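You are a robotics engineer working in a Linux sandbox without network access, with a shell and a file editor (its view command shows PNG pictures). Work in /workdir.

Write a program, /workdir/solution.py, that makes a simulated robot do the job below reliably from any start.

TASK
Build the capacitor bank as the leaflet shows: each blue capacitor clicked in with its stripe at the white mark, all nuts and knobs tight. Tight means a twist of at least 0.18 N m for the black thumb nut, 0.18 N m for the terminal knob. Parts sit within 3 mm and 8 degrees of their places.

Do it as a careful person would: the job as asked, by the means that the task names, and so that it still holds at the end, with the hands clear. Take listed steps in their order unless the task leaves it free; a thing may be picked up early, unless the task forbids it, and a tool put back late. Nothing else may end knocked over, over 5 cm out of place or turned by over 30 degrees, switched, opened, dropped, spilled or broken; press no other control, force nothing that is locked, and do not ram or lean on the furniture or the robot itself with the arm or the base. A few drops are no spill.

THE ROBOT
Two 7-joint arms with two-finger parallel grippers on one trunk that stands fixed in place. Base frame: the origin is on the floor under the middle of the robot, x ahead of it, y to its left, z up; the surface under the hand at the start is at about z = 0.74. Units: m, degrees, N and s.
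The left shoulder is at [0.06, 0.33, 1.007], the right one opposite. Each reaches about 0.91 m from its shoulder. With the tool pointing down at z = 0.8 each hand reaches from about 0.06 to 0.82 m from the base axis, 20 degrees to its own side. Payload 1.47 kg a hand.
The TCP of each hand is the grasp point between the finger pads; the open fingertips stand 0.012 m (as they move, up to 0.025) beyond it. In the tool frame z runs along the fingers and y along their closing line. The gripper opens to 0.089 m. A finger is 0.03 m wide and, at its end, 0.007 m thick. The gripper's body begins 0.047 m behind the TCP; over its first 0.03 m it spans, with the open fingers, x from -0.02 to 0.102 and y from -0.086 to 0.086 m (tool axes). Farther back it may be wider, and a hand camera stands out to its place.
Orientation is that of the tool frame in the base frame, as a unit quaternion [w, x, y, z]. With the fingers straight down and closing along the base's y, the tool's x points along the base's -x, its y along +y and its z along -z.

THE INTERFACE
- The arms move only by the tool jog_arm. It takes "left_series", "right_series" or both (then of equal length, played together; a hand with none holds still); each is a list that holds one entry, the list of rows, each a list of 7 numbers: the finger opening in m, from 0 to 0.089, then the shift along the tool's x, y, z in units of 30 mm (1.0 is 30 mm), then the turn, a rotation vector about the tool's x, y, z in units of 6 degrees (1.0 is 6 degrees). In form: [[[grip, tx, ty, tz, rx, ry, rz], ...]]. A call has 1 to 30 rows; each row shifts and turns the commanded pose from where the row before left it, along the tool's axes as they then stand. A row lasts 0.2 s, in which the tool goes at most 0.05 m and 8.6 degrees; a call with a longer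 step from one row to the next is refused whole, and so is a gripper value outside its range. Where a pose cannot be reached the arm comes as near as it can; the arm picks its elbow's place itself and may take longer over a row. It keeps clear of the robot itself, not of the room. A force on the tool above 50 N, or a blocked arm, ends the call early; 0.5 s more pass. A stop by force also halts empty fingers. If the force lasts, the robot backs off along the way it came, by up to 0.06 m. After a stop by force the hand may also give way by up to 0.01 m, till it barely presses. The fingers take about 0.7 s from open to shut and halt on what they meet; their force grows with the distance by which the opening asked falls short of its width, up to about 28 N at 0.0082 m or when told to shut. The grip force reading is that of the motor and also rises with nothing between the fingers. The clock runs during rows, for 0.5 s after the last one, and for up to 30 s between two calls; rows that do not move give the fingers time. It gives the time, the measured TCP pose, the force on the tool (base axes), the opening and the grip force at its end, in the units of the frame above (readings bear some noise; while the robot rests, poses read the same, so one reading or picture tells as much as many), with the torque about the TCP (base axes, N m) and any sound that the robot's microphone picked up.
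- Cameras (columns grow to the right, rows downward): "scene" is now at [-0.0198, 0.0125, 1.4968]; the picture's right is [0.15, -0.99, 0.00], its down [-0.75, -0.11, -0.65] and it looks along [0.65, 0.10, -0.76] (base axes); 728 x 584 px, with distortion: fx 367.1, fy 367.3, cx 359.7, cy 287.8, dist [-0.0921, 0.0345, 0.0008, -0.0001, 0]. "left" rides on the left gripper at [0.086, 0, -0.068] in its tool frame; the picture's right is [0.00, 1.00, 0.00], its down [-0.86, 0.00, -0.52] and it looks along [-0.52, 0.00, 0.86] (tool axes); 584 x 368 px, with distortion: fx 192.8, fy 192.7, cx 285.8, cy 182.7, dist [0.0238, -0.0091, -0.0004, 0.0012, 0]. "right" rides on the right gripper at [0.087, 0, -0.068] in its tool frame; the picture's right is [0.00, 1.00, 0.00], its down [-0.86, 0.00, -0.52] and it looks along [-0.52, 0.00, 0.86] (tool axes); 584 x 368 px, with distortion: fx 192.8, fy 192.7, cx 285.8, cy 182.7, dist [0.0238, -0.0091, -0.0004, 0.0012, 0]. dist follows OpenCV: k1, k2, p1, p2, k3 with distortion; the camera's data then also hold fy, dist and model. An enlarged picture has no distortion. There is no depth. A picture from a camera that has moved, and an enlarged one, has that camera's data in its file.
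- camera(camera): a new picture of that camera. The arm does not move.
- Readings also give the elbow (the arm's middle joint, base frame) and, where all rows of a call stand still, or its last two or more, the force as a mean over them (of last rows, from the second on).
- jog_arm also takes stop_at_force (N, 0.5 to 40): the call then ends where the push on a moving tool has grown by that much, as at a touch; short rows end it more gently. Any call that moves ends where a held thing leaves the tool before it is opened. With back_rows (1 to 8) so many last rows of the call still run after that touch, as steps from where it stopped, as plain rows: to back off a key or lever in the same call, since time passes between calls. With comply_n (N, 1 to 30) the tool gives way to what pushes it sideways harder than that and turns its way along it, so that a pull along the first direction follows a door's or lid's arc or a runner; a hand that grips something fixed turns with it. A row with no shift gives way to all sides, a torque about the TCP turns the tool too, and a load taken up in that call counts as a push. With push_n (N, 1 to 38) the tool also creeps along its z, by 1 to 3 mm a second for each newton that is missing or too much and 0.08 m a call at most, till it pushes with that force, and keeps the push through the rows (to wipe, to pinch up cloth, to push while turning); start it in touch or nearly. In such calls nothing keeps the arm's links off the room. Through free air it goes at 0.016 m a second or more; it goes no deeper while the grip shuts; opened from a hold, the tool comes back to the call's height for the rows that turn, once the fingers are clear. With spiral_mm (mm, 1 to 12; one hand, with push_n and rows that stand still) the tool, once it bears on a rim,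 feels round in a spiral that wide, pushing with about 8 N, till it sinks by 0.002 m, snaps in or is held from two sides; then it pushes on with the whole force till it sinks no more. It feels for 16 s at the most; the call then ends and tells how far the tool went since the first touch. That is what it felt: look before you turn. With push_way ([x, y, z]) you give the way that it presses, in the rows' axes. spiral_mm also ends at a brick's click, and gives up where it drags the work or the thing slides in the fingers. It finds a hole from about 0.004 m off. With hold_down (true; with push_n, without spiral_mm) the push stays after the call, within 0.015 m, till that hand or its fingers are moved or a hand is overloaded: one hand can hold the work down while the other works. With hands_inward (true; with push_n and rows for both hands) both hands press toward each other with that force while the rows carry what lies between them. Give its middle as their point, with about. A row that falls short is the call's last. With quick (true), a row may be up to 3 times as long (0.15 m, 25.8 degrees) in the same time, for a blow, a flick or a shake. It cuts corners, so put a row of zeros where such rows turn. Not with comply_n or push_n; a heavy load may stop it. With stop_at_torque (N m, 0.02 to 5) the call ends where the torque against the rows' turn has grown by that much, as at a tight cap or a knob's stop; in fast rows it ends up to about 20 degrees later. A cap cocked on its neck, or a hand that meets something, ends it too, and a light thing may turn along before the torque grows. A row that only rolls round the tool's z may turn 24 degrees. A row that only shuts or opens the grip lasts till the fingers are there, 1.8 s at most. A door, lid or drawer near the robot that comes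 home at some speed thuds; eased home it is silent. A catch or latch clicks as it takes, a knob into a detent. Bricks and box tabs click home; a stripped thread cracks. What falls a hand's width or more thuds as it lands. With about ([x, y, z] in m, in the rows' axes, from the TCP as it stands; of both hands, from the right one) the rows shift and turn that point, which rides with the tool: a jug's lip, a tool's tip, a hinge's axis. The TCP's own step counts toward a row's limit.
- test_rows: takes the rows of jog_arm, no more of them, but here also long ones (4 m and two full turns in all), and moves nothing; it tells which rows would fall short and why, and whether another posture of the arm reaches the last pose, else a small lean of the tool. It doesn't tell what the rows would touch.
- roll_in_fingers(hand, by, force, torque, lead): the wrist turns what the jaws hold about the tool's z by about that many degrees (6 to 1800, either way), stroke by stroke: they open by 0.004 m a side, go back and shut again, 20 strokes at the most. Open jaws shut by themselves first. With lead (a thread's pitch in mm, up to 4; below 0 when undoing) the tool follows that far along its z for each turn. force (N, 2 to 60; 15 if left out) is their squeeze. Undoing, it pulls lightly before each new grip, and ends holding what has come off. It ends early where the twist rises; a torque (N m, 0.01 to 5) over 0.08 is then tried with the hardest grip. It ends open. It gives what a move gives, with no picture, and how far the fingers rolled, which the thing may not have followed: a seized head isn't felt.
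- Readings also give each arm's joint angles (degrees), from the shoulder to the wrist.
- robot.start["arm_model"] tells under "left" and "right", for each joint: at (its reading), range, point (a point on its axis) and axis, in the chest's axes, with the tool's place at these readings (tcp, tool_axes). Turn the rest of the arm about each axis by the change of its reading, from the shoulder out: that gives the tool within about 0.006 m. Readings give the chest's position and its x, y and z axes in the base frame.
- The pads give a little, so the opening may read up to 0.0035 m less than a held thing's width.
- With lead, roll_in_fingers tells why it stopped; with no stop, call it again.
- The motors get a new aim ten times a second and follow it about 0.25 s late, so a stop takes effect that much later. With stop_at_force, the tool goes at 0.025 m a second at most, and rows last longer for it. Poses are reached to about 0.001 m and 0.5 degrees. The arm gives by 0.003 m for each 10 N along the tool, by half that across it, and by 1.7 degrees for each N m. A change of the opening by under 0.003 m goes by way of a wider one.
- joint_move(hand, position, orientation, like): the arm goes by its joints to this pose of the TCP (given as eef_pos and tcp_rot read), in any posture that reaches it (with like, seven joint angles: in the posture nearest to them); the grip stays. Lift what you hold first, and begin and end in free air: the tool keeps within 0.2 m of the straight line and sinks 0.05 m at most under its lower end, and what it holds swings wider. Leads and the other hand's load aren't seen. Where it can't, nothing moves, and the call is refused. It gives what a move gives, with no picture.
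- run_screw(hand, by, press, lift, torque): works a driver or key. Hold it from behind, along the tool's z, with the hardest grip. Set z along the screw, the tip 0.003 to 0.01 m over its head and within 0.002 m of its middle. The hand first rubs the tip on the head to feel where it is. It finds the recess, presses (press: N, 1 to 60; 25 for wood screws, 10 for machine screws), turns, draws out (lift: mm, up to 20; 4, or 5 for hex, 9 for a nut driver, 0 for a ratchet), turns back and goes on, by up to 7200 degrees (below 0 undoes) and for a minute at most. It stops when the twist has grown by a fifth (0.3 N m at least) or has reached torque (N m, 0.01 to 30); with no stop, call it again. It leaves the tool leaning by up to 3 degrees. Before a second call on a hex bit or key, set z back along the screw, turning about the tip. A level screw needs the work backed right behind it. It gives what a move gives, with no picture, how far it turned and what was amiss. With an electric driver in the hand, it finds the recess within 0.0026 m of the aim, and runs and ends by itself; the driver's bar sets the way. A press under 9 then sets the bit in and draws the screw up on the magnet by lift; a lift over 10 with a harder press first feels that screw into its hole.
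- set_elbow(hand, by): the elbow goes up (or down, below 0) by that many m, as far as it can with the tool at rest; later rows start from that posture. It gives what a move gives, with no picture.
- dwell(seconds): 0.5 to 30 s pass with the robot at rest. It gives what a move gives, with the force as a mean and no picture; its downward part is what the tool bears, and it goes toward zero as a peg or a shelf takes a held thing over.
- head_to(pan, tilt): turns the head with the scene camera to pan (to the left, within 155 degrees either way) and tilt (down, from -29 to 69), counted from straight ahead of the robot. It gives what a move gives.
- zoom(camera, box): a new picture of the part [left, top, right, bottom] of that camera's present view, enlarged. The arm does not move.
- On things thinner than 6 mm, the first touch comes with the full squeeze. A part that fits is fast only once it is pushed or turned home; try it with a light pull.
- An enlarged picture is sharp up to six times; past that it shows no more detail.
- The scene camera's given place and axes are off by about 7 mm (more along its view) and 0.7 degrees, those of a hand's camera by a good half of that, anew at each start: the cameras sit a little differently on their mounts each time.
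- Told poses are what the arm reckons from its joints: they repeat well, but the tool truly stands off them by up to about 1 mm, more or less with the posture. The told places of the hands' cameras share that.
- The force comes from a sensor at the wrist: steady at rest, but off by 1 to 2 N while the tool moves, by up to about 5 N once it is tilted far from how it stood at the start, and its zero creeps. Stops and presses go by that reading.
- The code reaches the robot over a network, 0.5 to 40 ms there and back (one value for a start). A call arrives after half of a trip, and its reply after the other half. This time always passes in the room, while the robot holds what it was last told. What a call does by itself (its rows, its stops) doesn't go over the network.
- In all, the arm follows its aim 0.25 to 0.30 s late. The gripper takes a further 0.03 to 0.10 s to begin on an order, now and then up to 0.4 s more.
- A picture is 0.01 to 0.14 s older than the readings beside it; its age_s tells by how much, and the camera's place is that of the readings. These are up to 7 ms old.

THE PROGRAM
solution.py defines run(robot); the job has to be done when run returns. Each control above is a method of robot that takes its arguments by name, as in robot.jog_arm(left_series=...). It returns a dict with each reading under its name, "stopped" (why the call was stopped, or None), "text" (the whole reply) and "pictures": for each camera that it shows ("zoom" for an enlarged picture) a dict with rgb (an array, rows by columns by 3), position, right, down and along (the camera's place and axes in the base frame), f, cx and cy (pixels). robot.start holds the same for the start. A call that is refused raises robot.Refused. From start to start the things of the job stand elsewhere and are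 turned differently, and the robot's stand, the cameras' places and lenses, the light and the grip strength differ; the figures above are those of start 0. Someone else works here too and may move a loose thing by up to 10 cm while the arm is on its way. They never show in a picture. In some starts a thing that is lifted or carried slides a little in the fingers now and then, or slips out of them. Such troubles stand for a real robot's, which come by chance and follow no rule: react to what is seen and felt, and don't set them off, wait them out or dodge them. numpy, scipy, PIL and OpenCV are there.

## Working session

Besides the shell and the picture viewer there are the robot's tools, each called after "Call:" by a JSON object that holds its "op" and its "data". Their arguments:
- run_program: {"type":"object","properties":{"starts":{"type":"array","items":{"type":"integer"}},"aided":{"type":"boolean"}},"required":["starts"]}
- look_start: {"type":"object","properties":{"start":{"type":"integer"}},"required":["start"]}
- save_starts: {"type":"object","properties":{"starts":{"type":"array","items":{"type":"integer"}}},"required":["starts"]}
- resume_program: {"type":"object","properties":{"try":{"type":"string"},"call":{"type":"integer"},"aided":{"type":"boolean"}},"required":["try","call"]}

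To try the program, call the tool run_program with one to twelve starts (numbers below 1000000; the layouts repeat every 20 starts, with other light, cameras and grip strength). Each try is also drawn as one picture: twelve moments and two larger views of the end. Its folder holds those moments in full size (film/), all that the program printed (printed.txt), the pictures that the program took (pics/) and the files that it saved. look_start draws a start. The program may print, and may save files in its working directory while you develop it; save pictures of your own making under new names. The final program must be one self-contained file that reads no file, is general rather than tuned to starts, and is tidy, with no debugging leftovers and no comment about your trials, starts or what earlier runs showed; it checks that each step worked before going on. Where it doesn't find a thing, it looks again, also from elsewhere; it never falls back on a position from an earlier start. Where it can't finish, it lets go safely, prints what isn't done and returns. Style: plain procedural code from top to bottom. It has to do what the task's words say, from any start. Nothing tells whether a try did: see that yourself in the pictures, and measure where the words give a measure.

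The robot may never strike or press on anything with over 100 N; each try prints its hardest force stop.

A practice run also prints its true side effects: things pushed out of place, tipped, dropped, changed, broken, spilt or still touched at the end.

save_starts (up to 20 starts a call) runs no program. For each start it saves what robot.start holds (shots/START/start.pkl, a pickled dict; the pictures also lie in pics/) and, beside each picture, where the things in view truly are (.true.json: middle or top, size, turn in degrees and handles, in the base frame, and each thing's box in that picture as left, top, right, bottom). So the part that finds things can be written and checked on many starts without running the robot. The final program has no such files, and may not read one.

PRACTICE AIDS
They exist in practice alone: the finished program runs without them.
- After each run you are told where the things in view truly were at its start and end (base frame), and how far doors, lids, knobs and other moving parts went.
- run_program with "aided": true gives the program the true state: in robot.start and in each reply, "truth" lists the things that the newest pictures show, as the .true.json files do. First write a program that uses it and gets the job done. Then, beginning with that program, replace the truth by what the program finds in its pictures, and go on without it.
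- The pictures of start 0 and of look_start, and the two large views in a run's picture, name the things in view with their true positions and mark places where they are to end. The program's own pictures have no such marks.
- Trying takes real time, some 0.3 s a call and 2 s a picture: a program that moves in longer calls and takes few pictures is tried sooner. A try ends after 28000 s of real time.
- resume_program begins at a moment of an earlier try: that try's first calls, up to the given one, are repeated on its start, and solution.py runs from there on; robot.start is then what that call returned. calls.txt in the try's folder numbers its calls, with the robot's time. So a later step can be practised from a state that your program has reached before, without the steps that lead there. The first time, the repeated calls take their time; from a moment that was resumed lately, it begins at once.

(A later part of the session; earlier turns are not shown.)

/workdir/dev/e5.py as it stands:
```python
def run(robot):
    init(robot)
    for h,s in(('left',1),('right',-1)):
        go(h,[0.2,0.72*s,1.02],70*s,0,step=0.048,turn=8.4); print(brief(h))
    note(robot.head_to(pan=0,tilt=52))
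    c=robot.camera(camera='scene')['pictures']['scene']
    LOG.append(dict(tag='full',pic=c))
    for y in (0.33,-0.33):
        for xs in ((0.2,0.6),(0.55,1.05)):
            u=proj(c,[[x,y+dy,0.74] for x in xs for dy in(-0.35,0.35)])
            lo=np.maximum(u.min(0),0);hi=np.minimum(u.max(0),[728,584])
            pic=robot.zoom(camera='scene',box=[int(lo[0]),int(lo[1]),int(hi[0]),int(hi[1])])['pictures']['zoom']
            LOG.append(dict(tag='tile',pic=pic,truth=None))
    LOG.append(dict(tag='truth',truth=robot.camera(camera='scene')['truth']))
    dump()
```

Call:
{"op": "run_program", "data": {"starts": [0,1,2,3,4,5,6,7,8,9], "aided": true}}

```text
start 0: the program ran to its end; ended at 11 s after 9 calls; force stops 0; side effects: none; picture: runs/007_start0/film.png
truly, at the start (base frame, m): link board middle [0.617, 0.078, 0.781], turned -99.0 degrees; hold-down strap middle [0.45, 0.026, 0.745], turned -84.0 degrees; sleeved bus bar middle [0.478, 0.437, 0.757], turned -96.0 degrees; sleeved bus bar middle [0.475, -0.252, 0.757], turned 122.0 degrees; snubber capacitor middle [0.606, -0.188, 0.757], turned 96.0 degrees; link capacitor middle [0.671, 0.321, 0.765], turned -4.0 degrees; link capacitor middle [0.812, 0.374, 0.765], turned 93.0 degrees; link capacitor middle [0.76, 0.284, 0.765], turned 41.0 degrees; link capacitor middle [0.625, 0.254, 0.765], turned 129.0 degrees; link capacitor middle [0.528, 0.252, 0.765], turned 26.0 degrees; link capacitor middle [0.539, 0.344, 0.765], turned 57.0 degrees; black thumb nut middle [0.72, -0.095, 0.748], turned 118.0 degrees; terminal knob middle [0.813, -0.309, 0.751], turned -155.0 degrees; black thumb nut middle [0.767, -0.259, 0.748], turned 112.0 degrees; terminal knob middle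 [0.627, -0.293, 0.751], turned 136.0 degrees
truly, at the end (base frame, m): link board middle [0.617, 0.078, 0.781], turned -99.0 degrees; hold-down strap middle [0.45, 0.026, 0.745], turned -84.0 degrees; sleeved bus bar middle [0.478, 0.437, 0.757], turned -96.0 degrees; sleeved bus bar middle [0.475, -0.252, 0.757], turned 122.0 degrees; snubber capacitor middle [0.606, -0.188, 0.757], turned 96.0 degrees; link capacitor middle [0.671, 0.321, 0.765], turned -4.0 degrees; link capacitor middle [0.812, 0.374, 0.765], turned 93.0 degrees; link capacitor middle [0.76, 0.284, 0.765], turned 41.0 degrees; link capacitor middle [0.625, 0.254, 0.765], turned 129.0 degrees; link capacitor middle [0.528, 0.252, 0.765], turned 26.0 degrees; link capacitor middle [0.539, 0.344, 0.765], turned 57.0 degrees; black thumb nut middle [0.72, -0.095, 0.748], turned 118.0 degrees; terminal knob middle [0.813, -0.309, 0.751], turned -155.0 degrees; black thumb nut middle [0.767, -0.259, 0.748], turned 112.0 degrees; terminal knob middle [0.627, -0.293, 0.751], turned 136.0 degrees
t=3.5 p=[0.199  0.7197 1.02  ] ang=[69.96  0.09] z=[ 0.0016  0.0011 -1.    ] F=[-0.1, -0.5, 0.1] T=[0.07, -0.01, 0.0] w=0.0889 gf=0.0 q=[-49.7, -13.2, -18.7, 121.3, -4.4, 71.1, 3.5] stop=None
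t=10.1 p=[ 0.2001 -0.7199  1.0213] ang=[-69.96   0.03] z=[ 0.0028  0.0005 -1.    ] F=[0.3, 0.2, 0.0] T=[-0.04, 0.04, -0.01] w=0.0889 gf=0.0 q=[-7.3, -22.9, -54.2, 120.3, -19.0, 74.5, 16.0] stop=None

start 1: the program ran to its end; ended at 14 s after 9 calls; force stops 0; side effects: none; picture: runs/007_start1/film.png
truly, at the start (base frame, m): link board middle [0.533, -0.055, 0.781], turned -96.0 degrees; hold-down strap middle [0.351, -0.132, 0.745], turned -94.0 degrees; sleeved bus bar middle [0.39, 0.205, 0.757], turned -166.0 degrees; sleeved bus bar middle [0.347, -0.358, 0.757], turned 115.0 degrees; snubber capacitor middle [0.505, -0.305, 0.757], turned -73.0 degrees; link capacitor middle [0.557, 0.109, 0.765], turned -71.0 degrees; link capacitor middle [0.582, 0.245, 0.765], turned 176.0 degrees; link capacitor middle [0.732, 0.344, 0.765], turned 60.0 degrees; link capacitor middle [0.364, 0.14, 0.765], turned -5.0 degrees; link capacitor middle [0.488, 0.186, 0.765], turned 137.0 degrees; link capacitor middle [0.415, 0.347, 0.765], turned 154.0 degrees; black thumb nut middle [0.613, -0.26, 0.748], turned -163.0 degrees; terminal knob middle [0.772, -0.317, 0.751], turned -161.0 degrees; black thumb nut middle [0.669, -0.372, 0.748], turned 48.0 degrees; terminal knob middle [0.439, -0.345, 0.751], turned -69.0 degrees; leaflet middle [0.824, -0.033, 0.873], turned -92.0 degrees
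truly, at the end (base frame, m): link board middle [0.533, -0.055, 0.781], turned -96.0 degrees; hold-down strap middle [0.351, -0.132, 0.745], turned -94.0 degrees; sleeved bus bar middle [0.39, 0.205, 0.757], turned -166.0 degrees; sleeved bus bar middle [0.347, -0.358, 0.757], turned 115.0 degrees; snubber capacitor middle [0.505, -0.305, 0.757], turned -73.0 degrees; link capacitor middle [0.557, 0.109, 0.765], turned -71.0 degrees; link capacitor middle [0.582, 0.245, 0.765], turned 176.0 degrees; link capacitor middle [0.732, 0.344, 0.765], turned 60.0 degrees; link capacitor middle [0.364, 0.14, 0.765], turned -5.0 degrees; link capacitor middle [0.488, 0.186, 0.765], turned 137.0 degrees; link capacitor middle [0.415, 0.347, 0.765], turned 154.0 degrees; black thumb nut middle [0.613, -0.26, 0.748], turned -163.0 degrees; terminal knob middle [0.772, -0.317, 0.751], turned -161.0 degrees; black thumb nut middle [0.669, -0.372, 0.748], turned 48.0 degrees; terminal knob middle [0.439, -0.345, 0.751], turned -69.0 degrees
t=6.6 p=[0.1989 0.7201 1.0202] ang=[70.05  0.  ] z=[ 0.  0. -1.] F=[-0.2, 0.0, 0.2] T=[0.0, -0.03, 0.0] w=0.0889 gf=0.1 q=[-28.7, -15.8, -37.3, 121.0, -10.0, 72.0, 8.2] stop=None
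t=13.2 p=[ 0.2006 -0.7209  1.0194] ang=[-70.05   0.03] z=[ 0.0028  0.0005 -1.    ] F=[0.1, 0.0, -0.2] T=[0.0, 0.01, 0.0] w=0.0889 gf=0.0 q=[-9.6, -21.5, -52.6, 120.5, -17.6, 73.7, 14.9] stop=None

start 2: the program ran to its end; ended at 14 s after 9 calls; force stops 0; side effects: none; picture: runs/007_start2/film.png
truly, at the start (base frame, m): link board middle [0.647, -0.085, 0.781], turned -92.0 degrees; hold-down strap middle [0.46, -0.258, 0.745], turned 104.0 degrees; sleeved bus bar middle [0.504, 0.217, 0.757], turned 140.0 degrees; sleeved bus bar middle [0.521, 0.112, 0.757], turned 83.0 degrees; snubber capacitor middle [0.57, -0.354, 0.757], turned 89.0 degrees; link capacitor middle [0.702, 0.083, 0.765], turned -88.0 degrees; link capacitor middle [0.711, 0.19, 0.765], turned -71.0 degrees; link capacitor middle [0.726, 0.274, 0.765], turned 93.0 degrees; link capacitor middle [0.488, -0.015, 0.765], turned 96.0 degrees; link capacitor middle [0.651, 0.221, 0.765], turned -78.0 degrees; link capacitor middle [0.565, 0.35, 0.765], turned -152.0 degrees; black thumb nut middle [0.671, -0.254, 0.748], turned -60.0 degrees; terminal knob middle [0.744, -0.451, 0.751], turned -144.0 degrees; black thumb nut middle [0.739, -0.257, 0.748], turned -79.0 degrees; terminal knob middle [0.652, -0.34, 0.751], turned -39.0 degrees
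truly, at the end (base frame, m): link board middle [0.647, -0.085, 0.781], turned -92.0 degrees; hold-down strap middle [0.46, -0.258, 0.745], turned 104.0 degrees; sleeved bus bar middle [0.504, 0.217, 0.757], turned 140.0 degrees; sleeved bus bar middle [0.521, 0.112, 0.757], turned 83.0 degrees; snubber capacitor middle [0.57, -0.354, 0.757], turned 89.0 degrees; link capacitor middle [0.702, 0.083, 0.765], turned -88.0 degrees; link capacitor middle [0.711, 0.19, 0.765], turned -71.0 degrees; link capacitor middle [0.726, 0.274, 0.765], turned 93.0 degrees; link capacitor middle [0.488, -0.015, 0.765], turned 96.0 degrees; link capacitor middle [0.651, 0.221, 0.765], turned -78.0 degrees; link capacitor middle [0.565, 0.35, 0.765], turned -152.0 degrees; black thumb nut middle [0.671, -0.254, 0.748], turned -60.0 degrees; terminal knob middle [0.744, -0.451, 0.751], turned -144.0 degrees; black thumb nut middle [0.739, -0.257, 0.748], turned -79.0 degrees; terminal knob middle [0.652, -0.34, 0.751], turned -39.0 degrees
t=6.6 p=[0.1993 0.7206 1.0196] ang=[70.21 -0.23] z=[ 0.0007 -0.0044 -1.    ] F=[0.0, 0.0, 0.0] T=[0.01, 0.0, -0.01] w=0.0888 gf=0.1 q=[-19.2, -17.9, -45.4, 120.7, -13.1, 72.7, 11.0] stop=None
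t=13.1 p=[ 0.1998 -0.7204  1.0213] ang=[-70.05  -0.16] z=[-0.0005  0.0028 -1.    ] F=[-0.2, -0.1, 0.0] T=[0.01, -0.03, 0.0] w=0.0888 gf=0.0 q=[-7.1, -22.7, -54.4, 120.0, -19.0, 74.7, 16.0] stop=None

start 3: the program ran to its end; ended at 15 s after 9 calls; force stops 0; side effects: none; picture: runs/007_start3/film.png
truly, at the start (base frame, m): link board middle [0.661, -0.002, 0.781], turned -88.0 degrees; hold-down strap middle [0.521, 0.017, 0.745], turned -88.0 degrees; sleeved bus bar middle [0.453, -0.032, 0.757], turned -80.0 degrees; sleeved bus bar middle [0.504, -0.225, 0.757], turned 146.0 degrees; snubber capacitor middle [0.698, -0.258, 0.757], turned 25.0 degrees; link capacitor middle [0.675, 0.181, 0.765], turned 171.0 degrees; link capacitor middle [0.751, 0.299, 0.765], turned -88.0 degrees; link capacitor middle [0.791, 0.389, 0.765], turned -88.0 degrees; link capacitor middle [0.535, 0.165, 0.765], turned 168.0 degrees; link capacitor middle [0.661, 0.312, 0.765], turned -172.0 degrees; link capacitor middle [0.688, 0.478, 0.765], turned -87.0 degrees; black thumb nut middle [0.624, -0.193, 0.748], turned -87.0 degrees; terminal knob middle [0.7, -0.387, 0.751], turned 77.0 degrees; black thumb nut middle [0.708, -0.168, 0.748], turned 32.0 degrees; terminal knob middle [0.69, -0.455, 0.751], turned -40.0 degrees
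truly, at the end (base frame, m): link board middle [0.661, -0.002, 0.781], turned -88.0 degrees; hold-down strap middle [0.521, 0.017, 0.745], turned -88.0 degrees; sleeved bus bar middle [0.453, -0.032, 0.757], turned -80.0 degrees; sleeved bus bar middle [0.504, -0.225, 0.757], turned 146.0 degrees; snubber capacitor middle [0.698, -0.258, 0.757], turned 25.0 degrees; link capacitor middle [0.675, 0.181, 0.765], turned 171.0 degrees; link capacitor middle [0.751, 0.299, 0.765], turned -88.0 degrees; link capacitor middle [0.791, 0.389, 0.765], turned -88.0 degrees; link capacitor middle [0.535, 0.165, 0.765], turned 168.0 degrees; link capacitor middle [0.661, 0.312, 0.765], turned -172.0 degrees; link capacitor middle [0.688, 0.478, 0.765], turned -87.0 degrees; black thumb nut middle [0.624, -0.193, 0.748], turned -87.0 degrees; terminal knob middle [0.7, -0.387, 0.751], turned 77.0 degrees; black thumb nut middle [0.708, -0.168, 0.748], turned 32.0 degrees; terminal knob middle [0.69, -0.455, 0.751], turned -40.0 degrees
t=6.6 p=[0.198  0.7197 1.021 ] ang=[70.37  0.03] z=[ 0.0028 -0.0005 -1.    ] F=[-0.1, 0.2, -0.4] T=[-0.03, -0.02, -0.01] w=0.0888 gf=0.1 q=[-39.6, -14.1, -27.9, 121.0, -6.7, 71.7, 5.8] stop=None
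t=13.4 p=[ 0.2005 -0.721   1.0197] ang=[-69.8   -0.09] z=[-0.0016  0.0011 -1.    ] F=[0.6, -0.2, 0.0] T=[0.02, 0.09, 0.0] w=0.0888 gf=0.0 q=[-8.1, -22.0, -53.7, 120.2, -18.4, 74.1, 15.3] stop=None

start 4: the program ran to its end; ended at 11 s after 9 calls; force stops 0; side effects: none; picture: runs/007_start4/film.png
truly, at the start (base frame, m): link board middle [0.631, 0.005, 0.781], turned -85.0 degrees; hold-down strap middle [0.463, 0.132, 0.745], turned 92.0 degrees; sleeved bus bar middle [0.635, 0.484, 0.757], turned -84.0 degrees; sleeved bus bar middle [0.714, -0.246, 0.757], turned -91.0 degrees; snubber capacitor middle [0.573, -0.246, 0.757], turned -73.0 degrees; link capacitor middle [0.696, 0.211, 0.765], turned 92.0 degrees; link capacitor middle [0.769, 0.251, 0.765], turned -159.0 degrees; link capacitor middle [0.844, 0.264, 0.765], turned -99.0 degrees; link capacitor middle [0.549, 0.196, 0.765], turned -99.0 degrees; link capacitor middle [0.709, 0.269, 0.765], turned -176.0 degrees; link capacitor middle [0.564, 0.319, 0.765], turned -67.0 degrees; black thumb nut middle [0.674, -0.165, 0.748], turned 77.0 degrees; terminal knob middle [0.608, -0.374, 0.751], turned 63.0 degrees; black thumb nut middle [0.714, -0.338, 0.748], turned 177.0 degrees; terminal knob middle [0.691, -0.389, 0.751], turned -65.0 degrees
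truly, at the end (base frame, m): link board middle [0.631, 0.005, 0.781], turned -85.0 degrees; hold-down strap middle [0.463, 0.132, 0.745], turned 92.0 degrees; sleeved bus bar middle [0.635, 0.484, 0.757], turned -84.0 degrees; sleeved bus bar middle [0.714, -0.246, 0.757], turned -91.0 degrees; snubber capacitor middle [0.573, -0.246, 0.757], turned -73.0 degrees; link capacitor middle [0.696, 0.211, 0.765], turned 92.0 degrees; link capacitor middle [0.769, 0.251, 0.765], turned -159.0 degrees; link capacitor middle [0.844, 0.264, 0.765], turned -99.0 degrees; link capacitor middle [0.549, 0.196, 0.765], turned -99.0 degrees; link capacitor middle [0.709, 0.269, 0.765], turned -176.0 degrees; link capacitor middle [0.564, 0.319, 0.765], turned -67.0 degrees; black thumb nut middle [0.674, -0.165, 0.748], turned 77.0 degrees; terminal knob middle [0.608, -0.374, 0.751], turned 63.0 degrees; black thumb nut middle [0.714, -0.338, 0.748], turned 177.0 degrees; terminal knob middle [0.691, -0.389, 0.751], turned -65.0 degrees
t=3.4 p=[0.1999 0.7197 1.0196] ang=[69.89  0.09] z=[ 0.0016  0.0011 -1.    ] F=[-0.1, -0.3, 0.2] T=[0.03, -0.01, -0.01] w=0.0888 gf=0.0 q=[-34.4, -14.9, -32.3, 121.3, -8.2, 71.5, 6.7] stop=None
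t=9.9 p=[ 0.1996 -0.7206  1.0206] ang=[-70.05   0.16] z=[ 0.0005 -0.0028 -1.    ] F=[0.2, 0.3, -0.1] T=[-0.03, 0.02, 0.0] w=0.0888 gf=0.0 q=[4.9, -31.6, -61.4, 119.7, -28.2, 78.1, 23.8] stop=None

start 5: the program ran to its end; ended at 14 s after 9 calls; force stops 0; side effects: none; picture: runs/007_start5/film.png
truly, at the start (base frame, m): link board middle [0.676, 0.046, 0.781], turned -90.0 degrees; hold-down strap middle [0.553, 0.319, 0.745], turned 91.0 degrees; sleeved bus bar middle [0.522, 0.107, 0.757], turned 95.0 degrees; sleeved bus bar middle [0.6, -0.119, 0.757], turned 12.0 degrees; snubber capacitor middle [0.635, -0.279, 0.757], turned -112.0 degrees; link capacitor middle [0.706, 0.238, 0.765], turned -127.0 degrees; link capacitor middle [0.755, 0.326, 0.765], turned 93.0 degrees; link capacitor middle [0.876, 0.393, 0.765], turned -89.0 degrees; link capacitor middle [0.626, 0.206, 0.765], turned 115.0 degrees; link capacitor middle [0.63, 0.303, 0.765], turned -15.0 degrees; link capacitor middle [0.795, 0.422, 0.765], turned 174.0 degrees; black thumb nut middle [0.75, -0.154, 0.748], turned 72.0 degrees; terminal knob middle [0.819, -0.213, 0.751], turned -100.0 degrees; black thumb nut middle [0.772, -0.237, 0.748], turned 107.0 degrees; terminal knob middle [0.527, -0.254, 0.751], turned 44.0 degrees
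truly, at the end (base frame, m): link board middle [0.676, 0.046, 0.781], turned -90.0 degrees; hold-down strap middle [0.553, 0.319, 0.745], turned 91.0 degrees; sleeved bus bar middle [0.522, 0.107, 0.757], turned 95.0 degrees; sleeved bus bar middle [0.6, -0.119, 0.757], turned 12.0 degrees; snubber capacitor middle [0.635, -0.279, 0.757], turned -112.0 degrees; link capacitor middle [0.706, 0.238, 0.765], turned -127.0 degrees; link capacitor middle [0.755, 0.326, 0.765], turned 93.0 degrees; link capacitor middle [0.876, 0.393, 0.765], turned -89.0 degrees; link capacitor middle [0.626, 0.206, 0.765], turned 115.0 degrees; link capacitor middle [0.63, 0.303, 0.765], turned -15.0 degrees; link capacitor middle [0.795, 0.422, 0.765], turned 174.0 degrees; black thumb nut middle [0.75, -0.154, 0.748], turned 72.0 degrees; terminal knob middle [0.819, -0.213, 0.751], turned -100.0 degrees; black thumb nut middle [0.772, -0.237, 0.748], turned 107.0 degrees; terminal knob middle [0.527, -0.254, 0.751], turned 44.0 degrees
t=6.7 p=[0.2004 0.7205 1.0187] ang=[69.89 -0.16] z=[-0.0005 -0.0028 -1.    ] F=[0.3, -0.2, 0.0] T=[0.03, 0.03, 0.0] w=0.0888 gf=0.1 q=[-15.5, -19.0, -48.2, 120.7, -14.7, 72.9, 12.3] stop=None
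t=13.2 p=[ 0.2007 -0.7205  1.0194] ang=[-70.21   0.19] z=[ 0.0033 -0.0023 -1.    ] F=[0.1, 0.3, -0.1] T=[-0.05, 0.02, 0.0] w=0.0888 gf=0.1 q=[-26.1, -16.3, -39.5, 121.1, -10.7, 71.7, 9.2] stop=None

start 6: the program ran to its end; ended at 15 s after 9 calls; force stops 0; side effects: none; picture: runs/007_start6/film.png
truly, at the start (base frame, m): link board middle [0.637, 0.0, 0.781], turned -173.0 degrees; hold-down strap middle [0.455, 0.029, 0.745], turned -87.0 degrees; sleeved bus bar middle [0.478, 0.195, 0.757], turned -138.0 degrees; sleeved bus bar middle [0.463, -0.253, 0.757], turned 177.0 degrees; snubber capacitor middle [0.628, -0.231, 0.757], turned 101.0 degrees; link capacitor middle [0.67, 0.274, 0.765], turned 19.0 degrees; link capacitor middle [0.738, 0.367, 0.765], turned 42.0 degrees; link capacitor middle [0.674, 0.462, 0.765], turned -43.0 degrees; link capacitor middle [0.701, 0.198, 0.765], turned 24.0 degrees; link capacitor middle [0.521, 0.32, 0.765], turned 113.0 degrees; link capacitor middle [0.616, 0.366, 0.765], turned 113.0 degrees; black thumb nut middle [0.69, -0.197, 0.748], turned 95.0 degrees; terminal knob middle [0.808, -0.338, 0.751], turned -178.0 degrees; black thumb nut middle [0.87, -0.185, 0.748], turned 65.0 degrees; terminal knob middle [0.558, -0.291, 0.751], turned -171.0 degrees
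truly, at the end (base frame, m): link board middle [0.637, 0.0, 0.781], turned -173.0 degrees; hold-down strap middle [0.455, 0.029, 0.745], turned -87.0 degrees; sleeved bus bar middle [0.478, 0.195, 0.757], turned -138.0 degrees; sleeved bus bar middle [0.463, -0.253, 0.757], turned 177.0 degrees; snubber capacitor middle [0.628, -0.231, 0.757], turned 101.0 degrees; link capacitor middle [0.67, 0.274, 0.765], turned 19.0 degrees; link capacitor middle [0.738, 0.367, 0.765], turned 42.0 degrees; link capacitor middle [0.674, 0.462, 0.765], turned -43.0 degrees; link capacitor middle [0.701, 0.198, 0.765], turned 24.0 degrees; link capacitor middle [0.521, 0.32, 0.765], turned 113.0 degrees; link capacitor middle [0.616, 0.366, 0.765], turned 113.0 degrees; black thumb nut middle [0.69, -0.197, 0.748], turned 95.0 degrees; terminal knob middle [0.808, -0.338, 0.751], turned -178.0 degrees; black thumb nut middle [0.87, -0.185, 0.748], turned 65.0 degrees; terminal knob middle [0.558, -0.291, 0.751], turned -171.0 degrees
t=6.6 p=[0.201  0.7213 1.0192] ang=[69.8  -0.07] z=[ 0.0011 -0.0016 -1.    ] F=[0.2, 0.2, -0.1] T=[-0.02, 0.02, 0.0] w=0.0888 gf=0.1 q=[-19.6, -17.4, -45.0, 120.5, -12.7, 72.5, 10.5] stop=None
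t=13.2 p=[ 0.2    -0.7207  1.0194] ang=[-70.05  -0.2 ] z=[ 0.0034  0.0049 -1.    ] F=[-0.1, 0.5, -0.2] T=[-0.08, -0.02, -0.01] w=0.0888 gf=0.0 q=[-33.3, -14.6, -33.4, 120.8, -8.1, 71.7, 6.6] stop=None

start 7: the program ran to its end; ended at 14 s after 9 calls; force stops 0; side effects: none; picture: runs/007_start7/film.png
truly, at the start (base frame, m): link board middle [0.589, 0.055, 0.781], turned -92.0 degrees; hold-down strap middle [0.412, 0.121, 0.745], turned -75.0 degrees; sleeved bus bar middle [0.437, 0.35, 0.757], turned 119.0 degrees; sleeved bus bar middle [0.421, -0.355, 0.757], turned 65.0 degrees; snubber capacitor middle [0.492, -0.153, 0.757], turned 70.0 degrees; link capacitor middle [0.635, 0.237, 0.765], turned -20.0 degrees; link capacitor middle [0.757, 0.358, 0.765], turned 56.0 degrees; link capacitor middle [0.665, 0.363, 0.765], turned 116.0 degrees; link capacitor middle [0.474, 0.267, 0.765], turned -113.0 degrees; link capacitor middle [0.587, 0.321, 0.765], turned -88.0 degrees; link capacitor middle [0.639, 0.453, 0.765], turned -77.0 degrees; black thumb nut middle [0.582, -0.096, 0.748], turned -8.0 degrees; terminal knob middle [0.77, -0.299, 0.751], turned -43.0 degrees; black thumb nut middle [0.582, -0.142, 0.748], turned -2.0 degrees; terminal knob middle [0.589, -0.222, 0.751], turned 17.0 degrees
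truly, at the end (base frame, m): link board middle [0.589, 0.055, 0.781], turned -92.0 degrees; hold-down strap middle [0.412, 0.121, 0.745], turned -75.0 degrees; sleeved bus bar middle [0.437, 0.35, 0.757], turned 119.0 degrees; sleeved bus bar middle [0.421, -0.355, 0.757], turned 65.0 degrees; snubber capacitor middle [0.492, -0.153, 0.757], turned 70.0 degrees; link capacitor middle [0.635, 0.237, 0.765], turned -20.0 degrees; link capacitor middle [0.757, 0.358, 0.765], turned 56.0 degrees; link capacitor middle [0.665, 0.363, 0.765], turned 116.0 degrees; link capacitor middle [0.474, 0.267, 0.765], turned -113.0 degrees; link capacitor middle [0.587, 0.321, 0.765], turned -88.0 degrees; link capacitor middle [0.639, 0.453, 0.765], turned -77.0 degrees; black thumb nut middle [0.582, -0.096, 0.748], turned -8.0 degrees; terminal knob middle [0.77, -0.299, 0.751], turned -43.0 degrees; black thumb nut middle [0.582, -0.142, 0.748], turned -2.0 degrees; terminal knob middle [0.589, -0.222, 0.751], turned 17.0 degrees
t=6.6 p=[0.1987 0.7206 1.0201] ang=[70.21 -0.2 ] z=[ 0.0035 -0.0049 -1.    ] F=[0.0, 0.5, 0.3] T=[-0.08, -0.01, 0.0] w=0.0888 gf=0.1 q=[-24.6, -16.5, -41.0, 120.7, -10.9, 72.4, 9.1] stop=None
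t=13.2 p=[ 0.2002 -0.7206  1.0193] ang=[-70.21   0.03] z=[ 0.0028  0.0005 -1.    ] F=[0.1, 0.1, 0.3] T=[-0.02, -0.01, -0.02] w=0.0888 gf=0.1 q=[-36.9, -14.2, -30.2, 121.0, -7.2, 71.5, 6.1] stop=None

start 8: the program ran to its end; ended at 15 s after 9 calls; force stops 0; side effects: none; picture: runs/007_start8/film.png
truly, at the start (base frame, m): link board middle [0.652, -0.026, 0.781], turned -100.0 degrees; hold-down strap middle [0.44, -0.295, 0.745], turned -91.0 degrees; sleeved bus bar middle [0.532, 0.187, 0.757], turned -86.0 degrees; sleeved bus bar middle [0.471, 0.004, 0.757], turned -178.0 degrees; snubber capacitor middle [0.565, -0.232, 0.757], turned -54.0 degrees; link capacitor middle [0.696, 0.177, 0.765], turned 14.0 degrees; link capacitor middle [0.802, 0.316, 0.765], turned 43.0 degrees; link capacitor middle [0.663, 0.479, 0.765], turned 163.0 degrees; link capacitor middle [0.476, 0.124, 0.765], turned 175.0 degrees; link capacitor middle [0.698, 0.259, 0.765], turned 9.0 degrees; link capacitor middle [0.532, 0.361, 0.765], turned 34.0 degrees; black thumb nut middle [0.679, -0.192, 0.748], turned -169.0 degrees; terminal knob middle [0.603, -0.328, 0.751], turned -21.0 degrees; black thumb nut middle [0.753, -0.224, 0.748], turned -89.0 degrees; terminal knob middle [0.522, -0.374, 0.751], turned -115.0 degrees
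truly, at the end (base frame, m): link board middle [0.652, -0.026, 0.781], turned -100.0 degrees; hold-down strap middle [0.44, -0.295, 0.745], turned -91.0 degrees; sleeved bus bar middle [0.532, 0.187, 0.757], turned -86.0 degrees; sleeved bus bar middle [0.471, 0.004, 0.757], turned -178.0 degrees; snubber capacitor middle [0.565, -0.232, 0.757], turned -54.0 degrees; link capacitor middle [0.696, 0.177, 0.765], turned 14.0 degrees; link capacitor middle [0.802, 0.316, 0.765], turned 43.0 degrees; link capacitor middle [0.663, 0.479, 0.765], turned 163.0 degrees; link capacitor middle [0.476, 0.124, 0.765], turned 175.0 degrees; link capacitor middle [0.698, 0.259, 0.765], turned 9.0 degrees; link capacitor middle [0.532, 0.361, 0.765], turned 34.0 degrees; black thumb nut middle [0.679, -0.192, 0.748], turned -169.0 degrees; terminal knob middle [0.603, -0.328, 0.751], turned -21.0 degrees; black thumb nut middle [0.753, -0.224, 0.748], turned -89.0 degrees; terminal knob middle [0.522, -0.374, 0.751], turned -115.0 degrees
t=6.6 p=[0.2011 0.7202 1.0206] ang=[69.89 -0.09] z=[-0.0016 -0.0011 -1.    ] F=[0.4, 0.0, -0.2] T=[0.0, 0.05, 0.0] w=0.0889 gf=0.1 q=[-24.2, -16.4, -40.9, 120.5, -11.3, 72.5, 9.5] stop=None
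t=13.2 p=[ 0.1997 -0.7206  1.0195] ang=[-69.89  -0.07] z=[ 0.0011  0.0016 -1.    ] F=[-0.2, 0.5, -0.1] T=[-0.07, -0.03, 0.0] w=0.0889 gf=0.1 q=[-8.0, -22.4, -53.8, 120.4, -18.6, 74.1, 15.5] stop=None

start 9: the program ran to its end; ended at 11 s after 9 calls; force stops 0; side effects: none; picture: runs/007_start9/film.png
truly, at the start (base frame, m): link board middle [0.597, -0.133, 0.781], turned -96.0 degrees; hold-down strap middle [0.397, 0.016, 0.745], turned 100.0 degrees; sleeved bus bar middle [0.535, 0.279, 0.757], turned -128.0 degrees; sleeved bus bar middle [0.411, -0.287, 0.757], turned -80.0 degrees; snubber capacitor middle [0.493, -0.35, 0.757], turned -112.0 degrees; link capacitor middle [0.635, 0.072, 0.765], turned 173.0 degrees; link capacitor middle [0.704, 0.15, 0.765], turned -113.0 degrees; link capacitor middle [0.737, 0.252, 0.765], turned 34.0 degrees; link capacitor middle [0.563, 0.082, 0.765], turned 20.0 degrees; link capacitor middle [0.5, 0.093, 0.765], turned -1.0 degrees; link capacitor middle [0.378, 0.187, 0.765], turned 92.0 degrees; black thumb nut middle [0.613, -0.347, 0.748], turned 148.0 degrees; terminal knob middle [0.822, -0.457, 0.751], turned 37.0 degrees; black thumb nut middle [0.552, -0.48, 0.748], turned 74.0 degrees; terminal knob middle [0.563, -0.427, 0.751], turned 174.0 degrees
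truly, at the end (base frame, m): link board middle [0.597, -0.133, 0.781], turned -96.0 degrees; hold-down strap middle [0.397, 0.016, 0.745], turned 100.0 degrees; sleeved bus bar middle [0.535, 0.279, 0.757], turned -128.0 degrees; sleeved bus bar middle [0.411, -0.287, 0.757], turned -80.0 degrees; snubber capacitor middle [0.493, -0.35, 0.757], turned -112.0 degrees; link capacitor middle [0.635, 0.072, 0.765], turned 173.0 degrees; link capacitor middle [0.704, 0.15, 0.765], turned -113.0 degrees; link capacitor middle [0.737, 0.252, 0.765], turned 34.0 degrees; link capacitor middle [0.563, 0.082, 0.765], turned 20.0 degrees; link capacitor middle [0.5, 0.093, 0.765], turned -1.0 degrees; link capacitor middle [0.378, 0.187, 0.765], turned 92.0 degrees; black thumb nut middle [0.613, -0.347, 0.748], turned 148.0 degrees; terminal knob middle [0.822, -0.457, 0.751], turned 37.0 degrees; black thumb nut middle [0.552, -0.48, 0.748], turned 74.0 degrees; terminal knob middle [0.563, -0.427, 0.751], turned 174.0 degrees
t=6.6 p=[0.1998 0.7207 1.0192] ang=[69.89 -0.45] z=[ 0.0013 -0.0088 -1.    ] F=[-0.7, 0.2, -0.1] T=[-0.05, -0.09, 0.0] w=0.0887 gf=0.0 q=[-46.8, -12.7, -21.5, 120.7, -4.7, 71.6, 3.7] stop=None
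t=10.0 p=[ 0.1995 -0.721   1.0202] ang=[-70.05   0.03] z=[ 0.0028  0.0005 -1.    ] F=[0.1, -0.2, 0.5] T=[0.01, 0.02, -0.01] w=0.0887 gf=0.1 q=[-55.3, -12.4, -13.8, 120.9, -2.9, 71.2, 2.2] stop=None
```

```bash
cd /workdir; sed -i 's/; print(brief(h))//' dev/e5.py; cat dev/xlib.py dev/e5.py > solution.py
```

```text
(no output)
```

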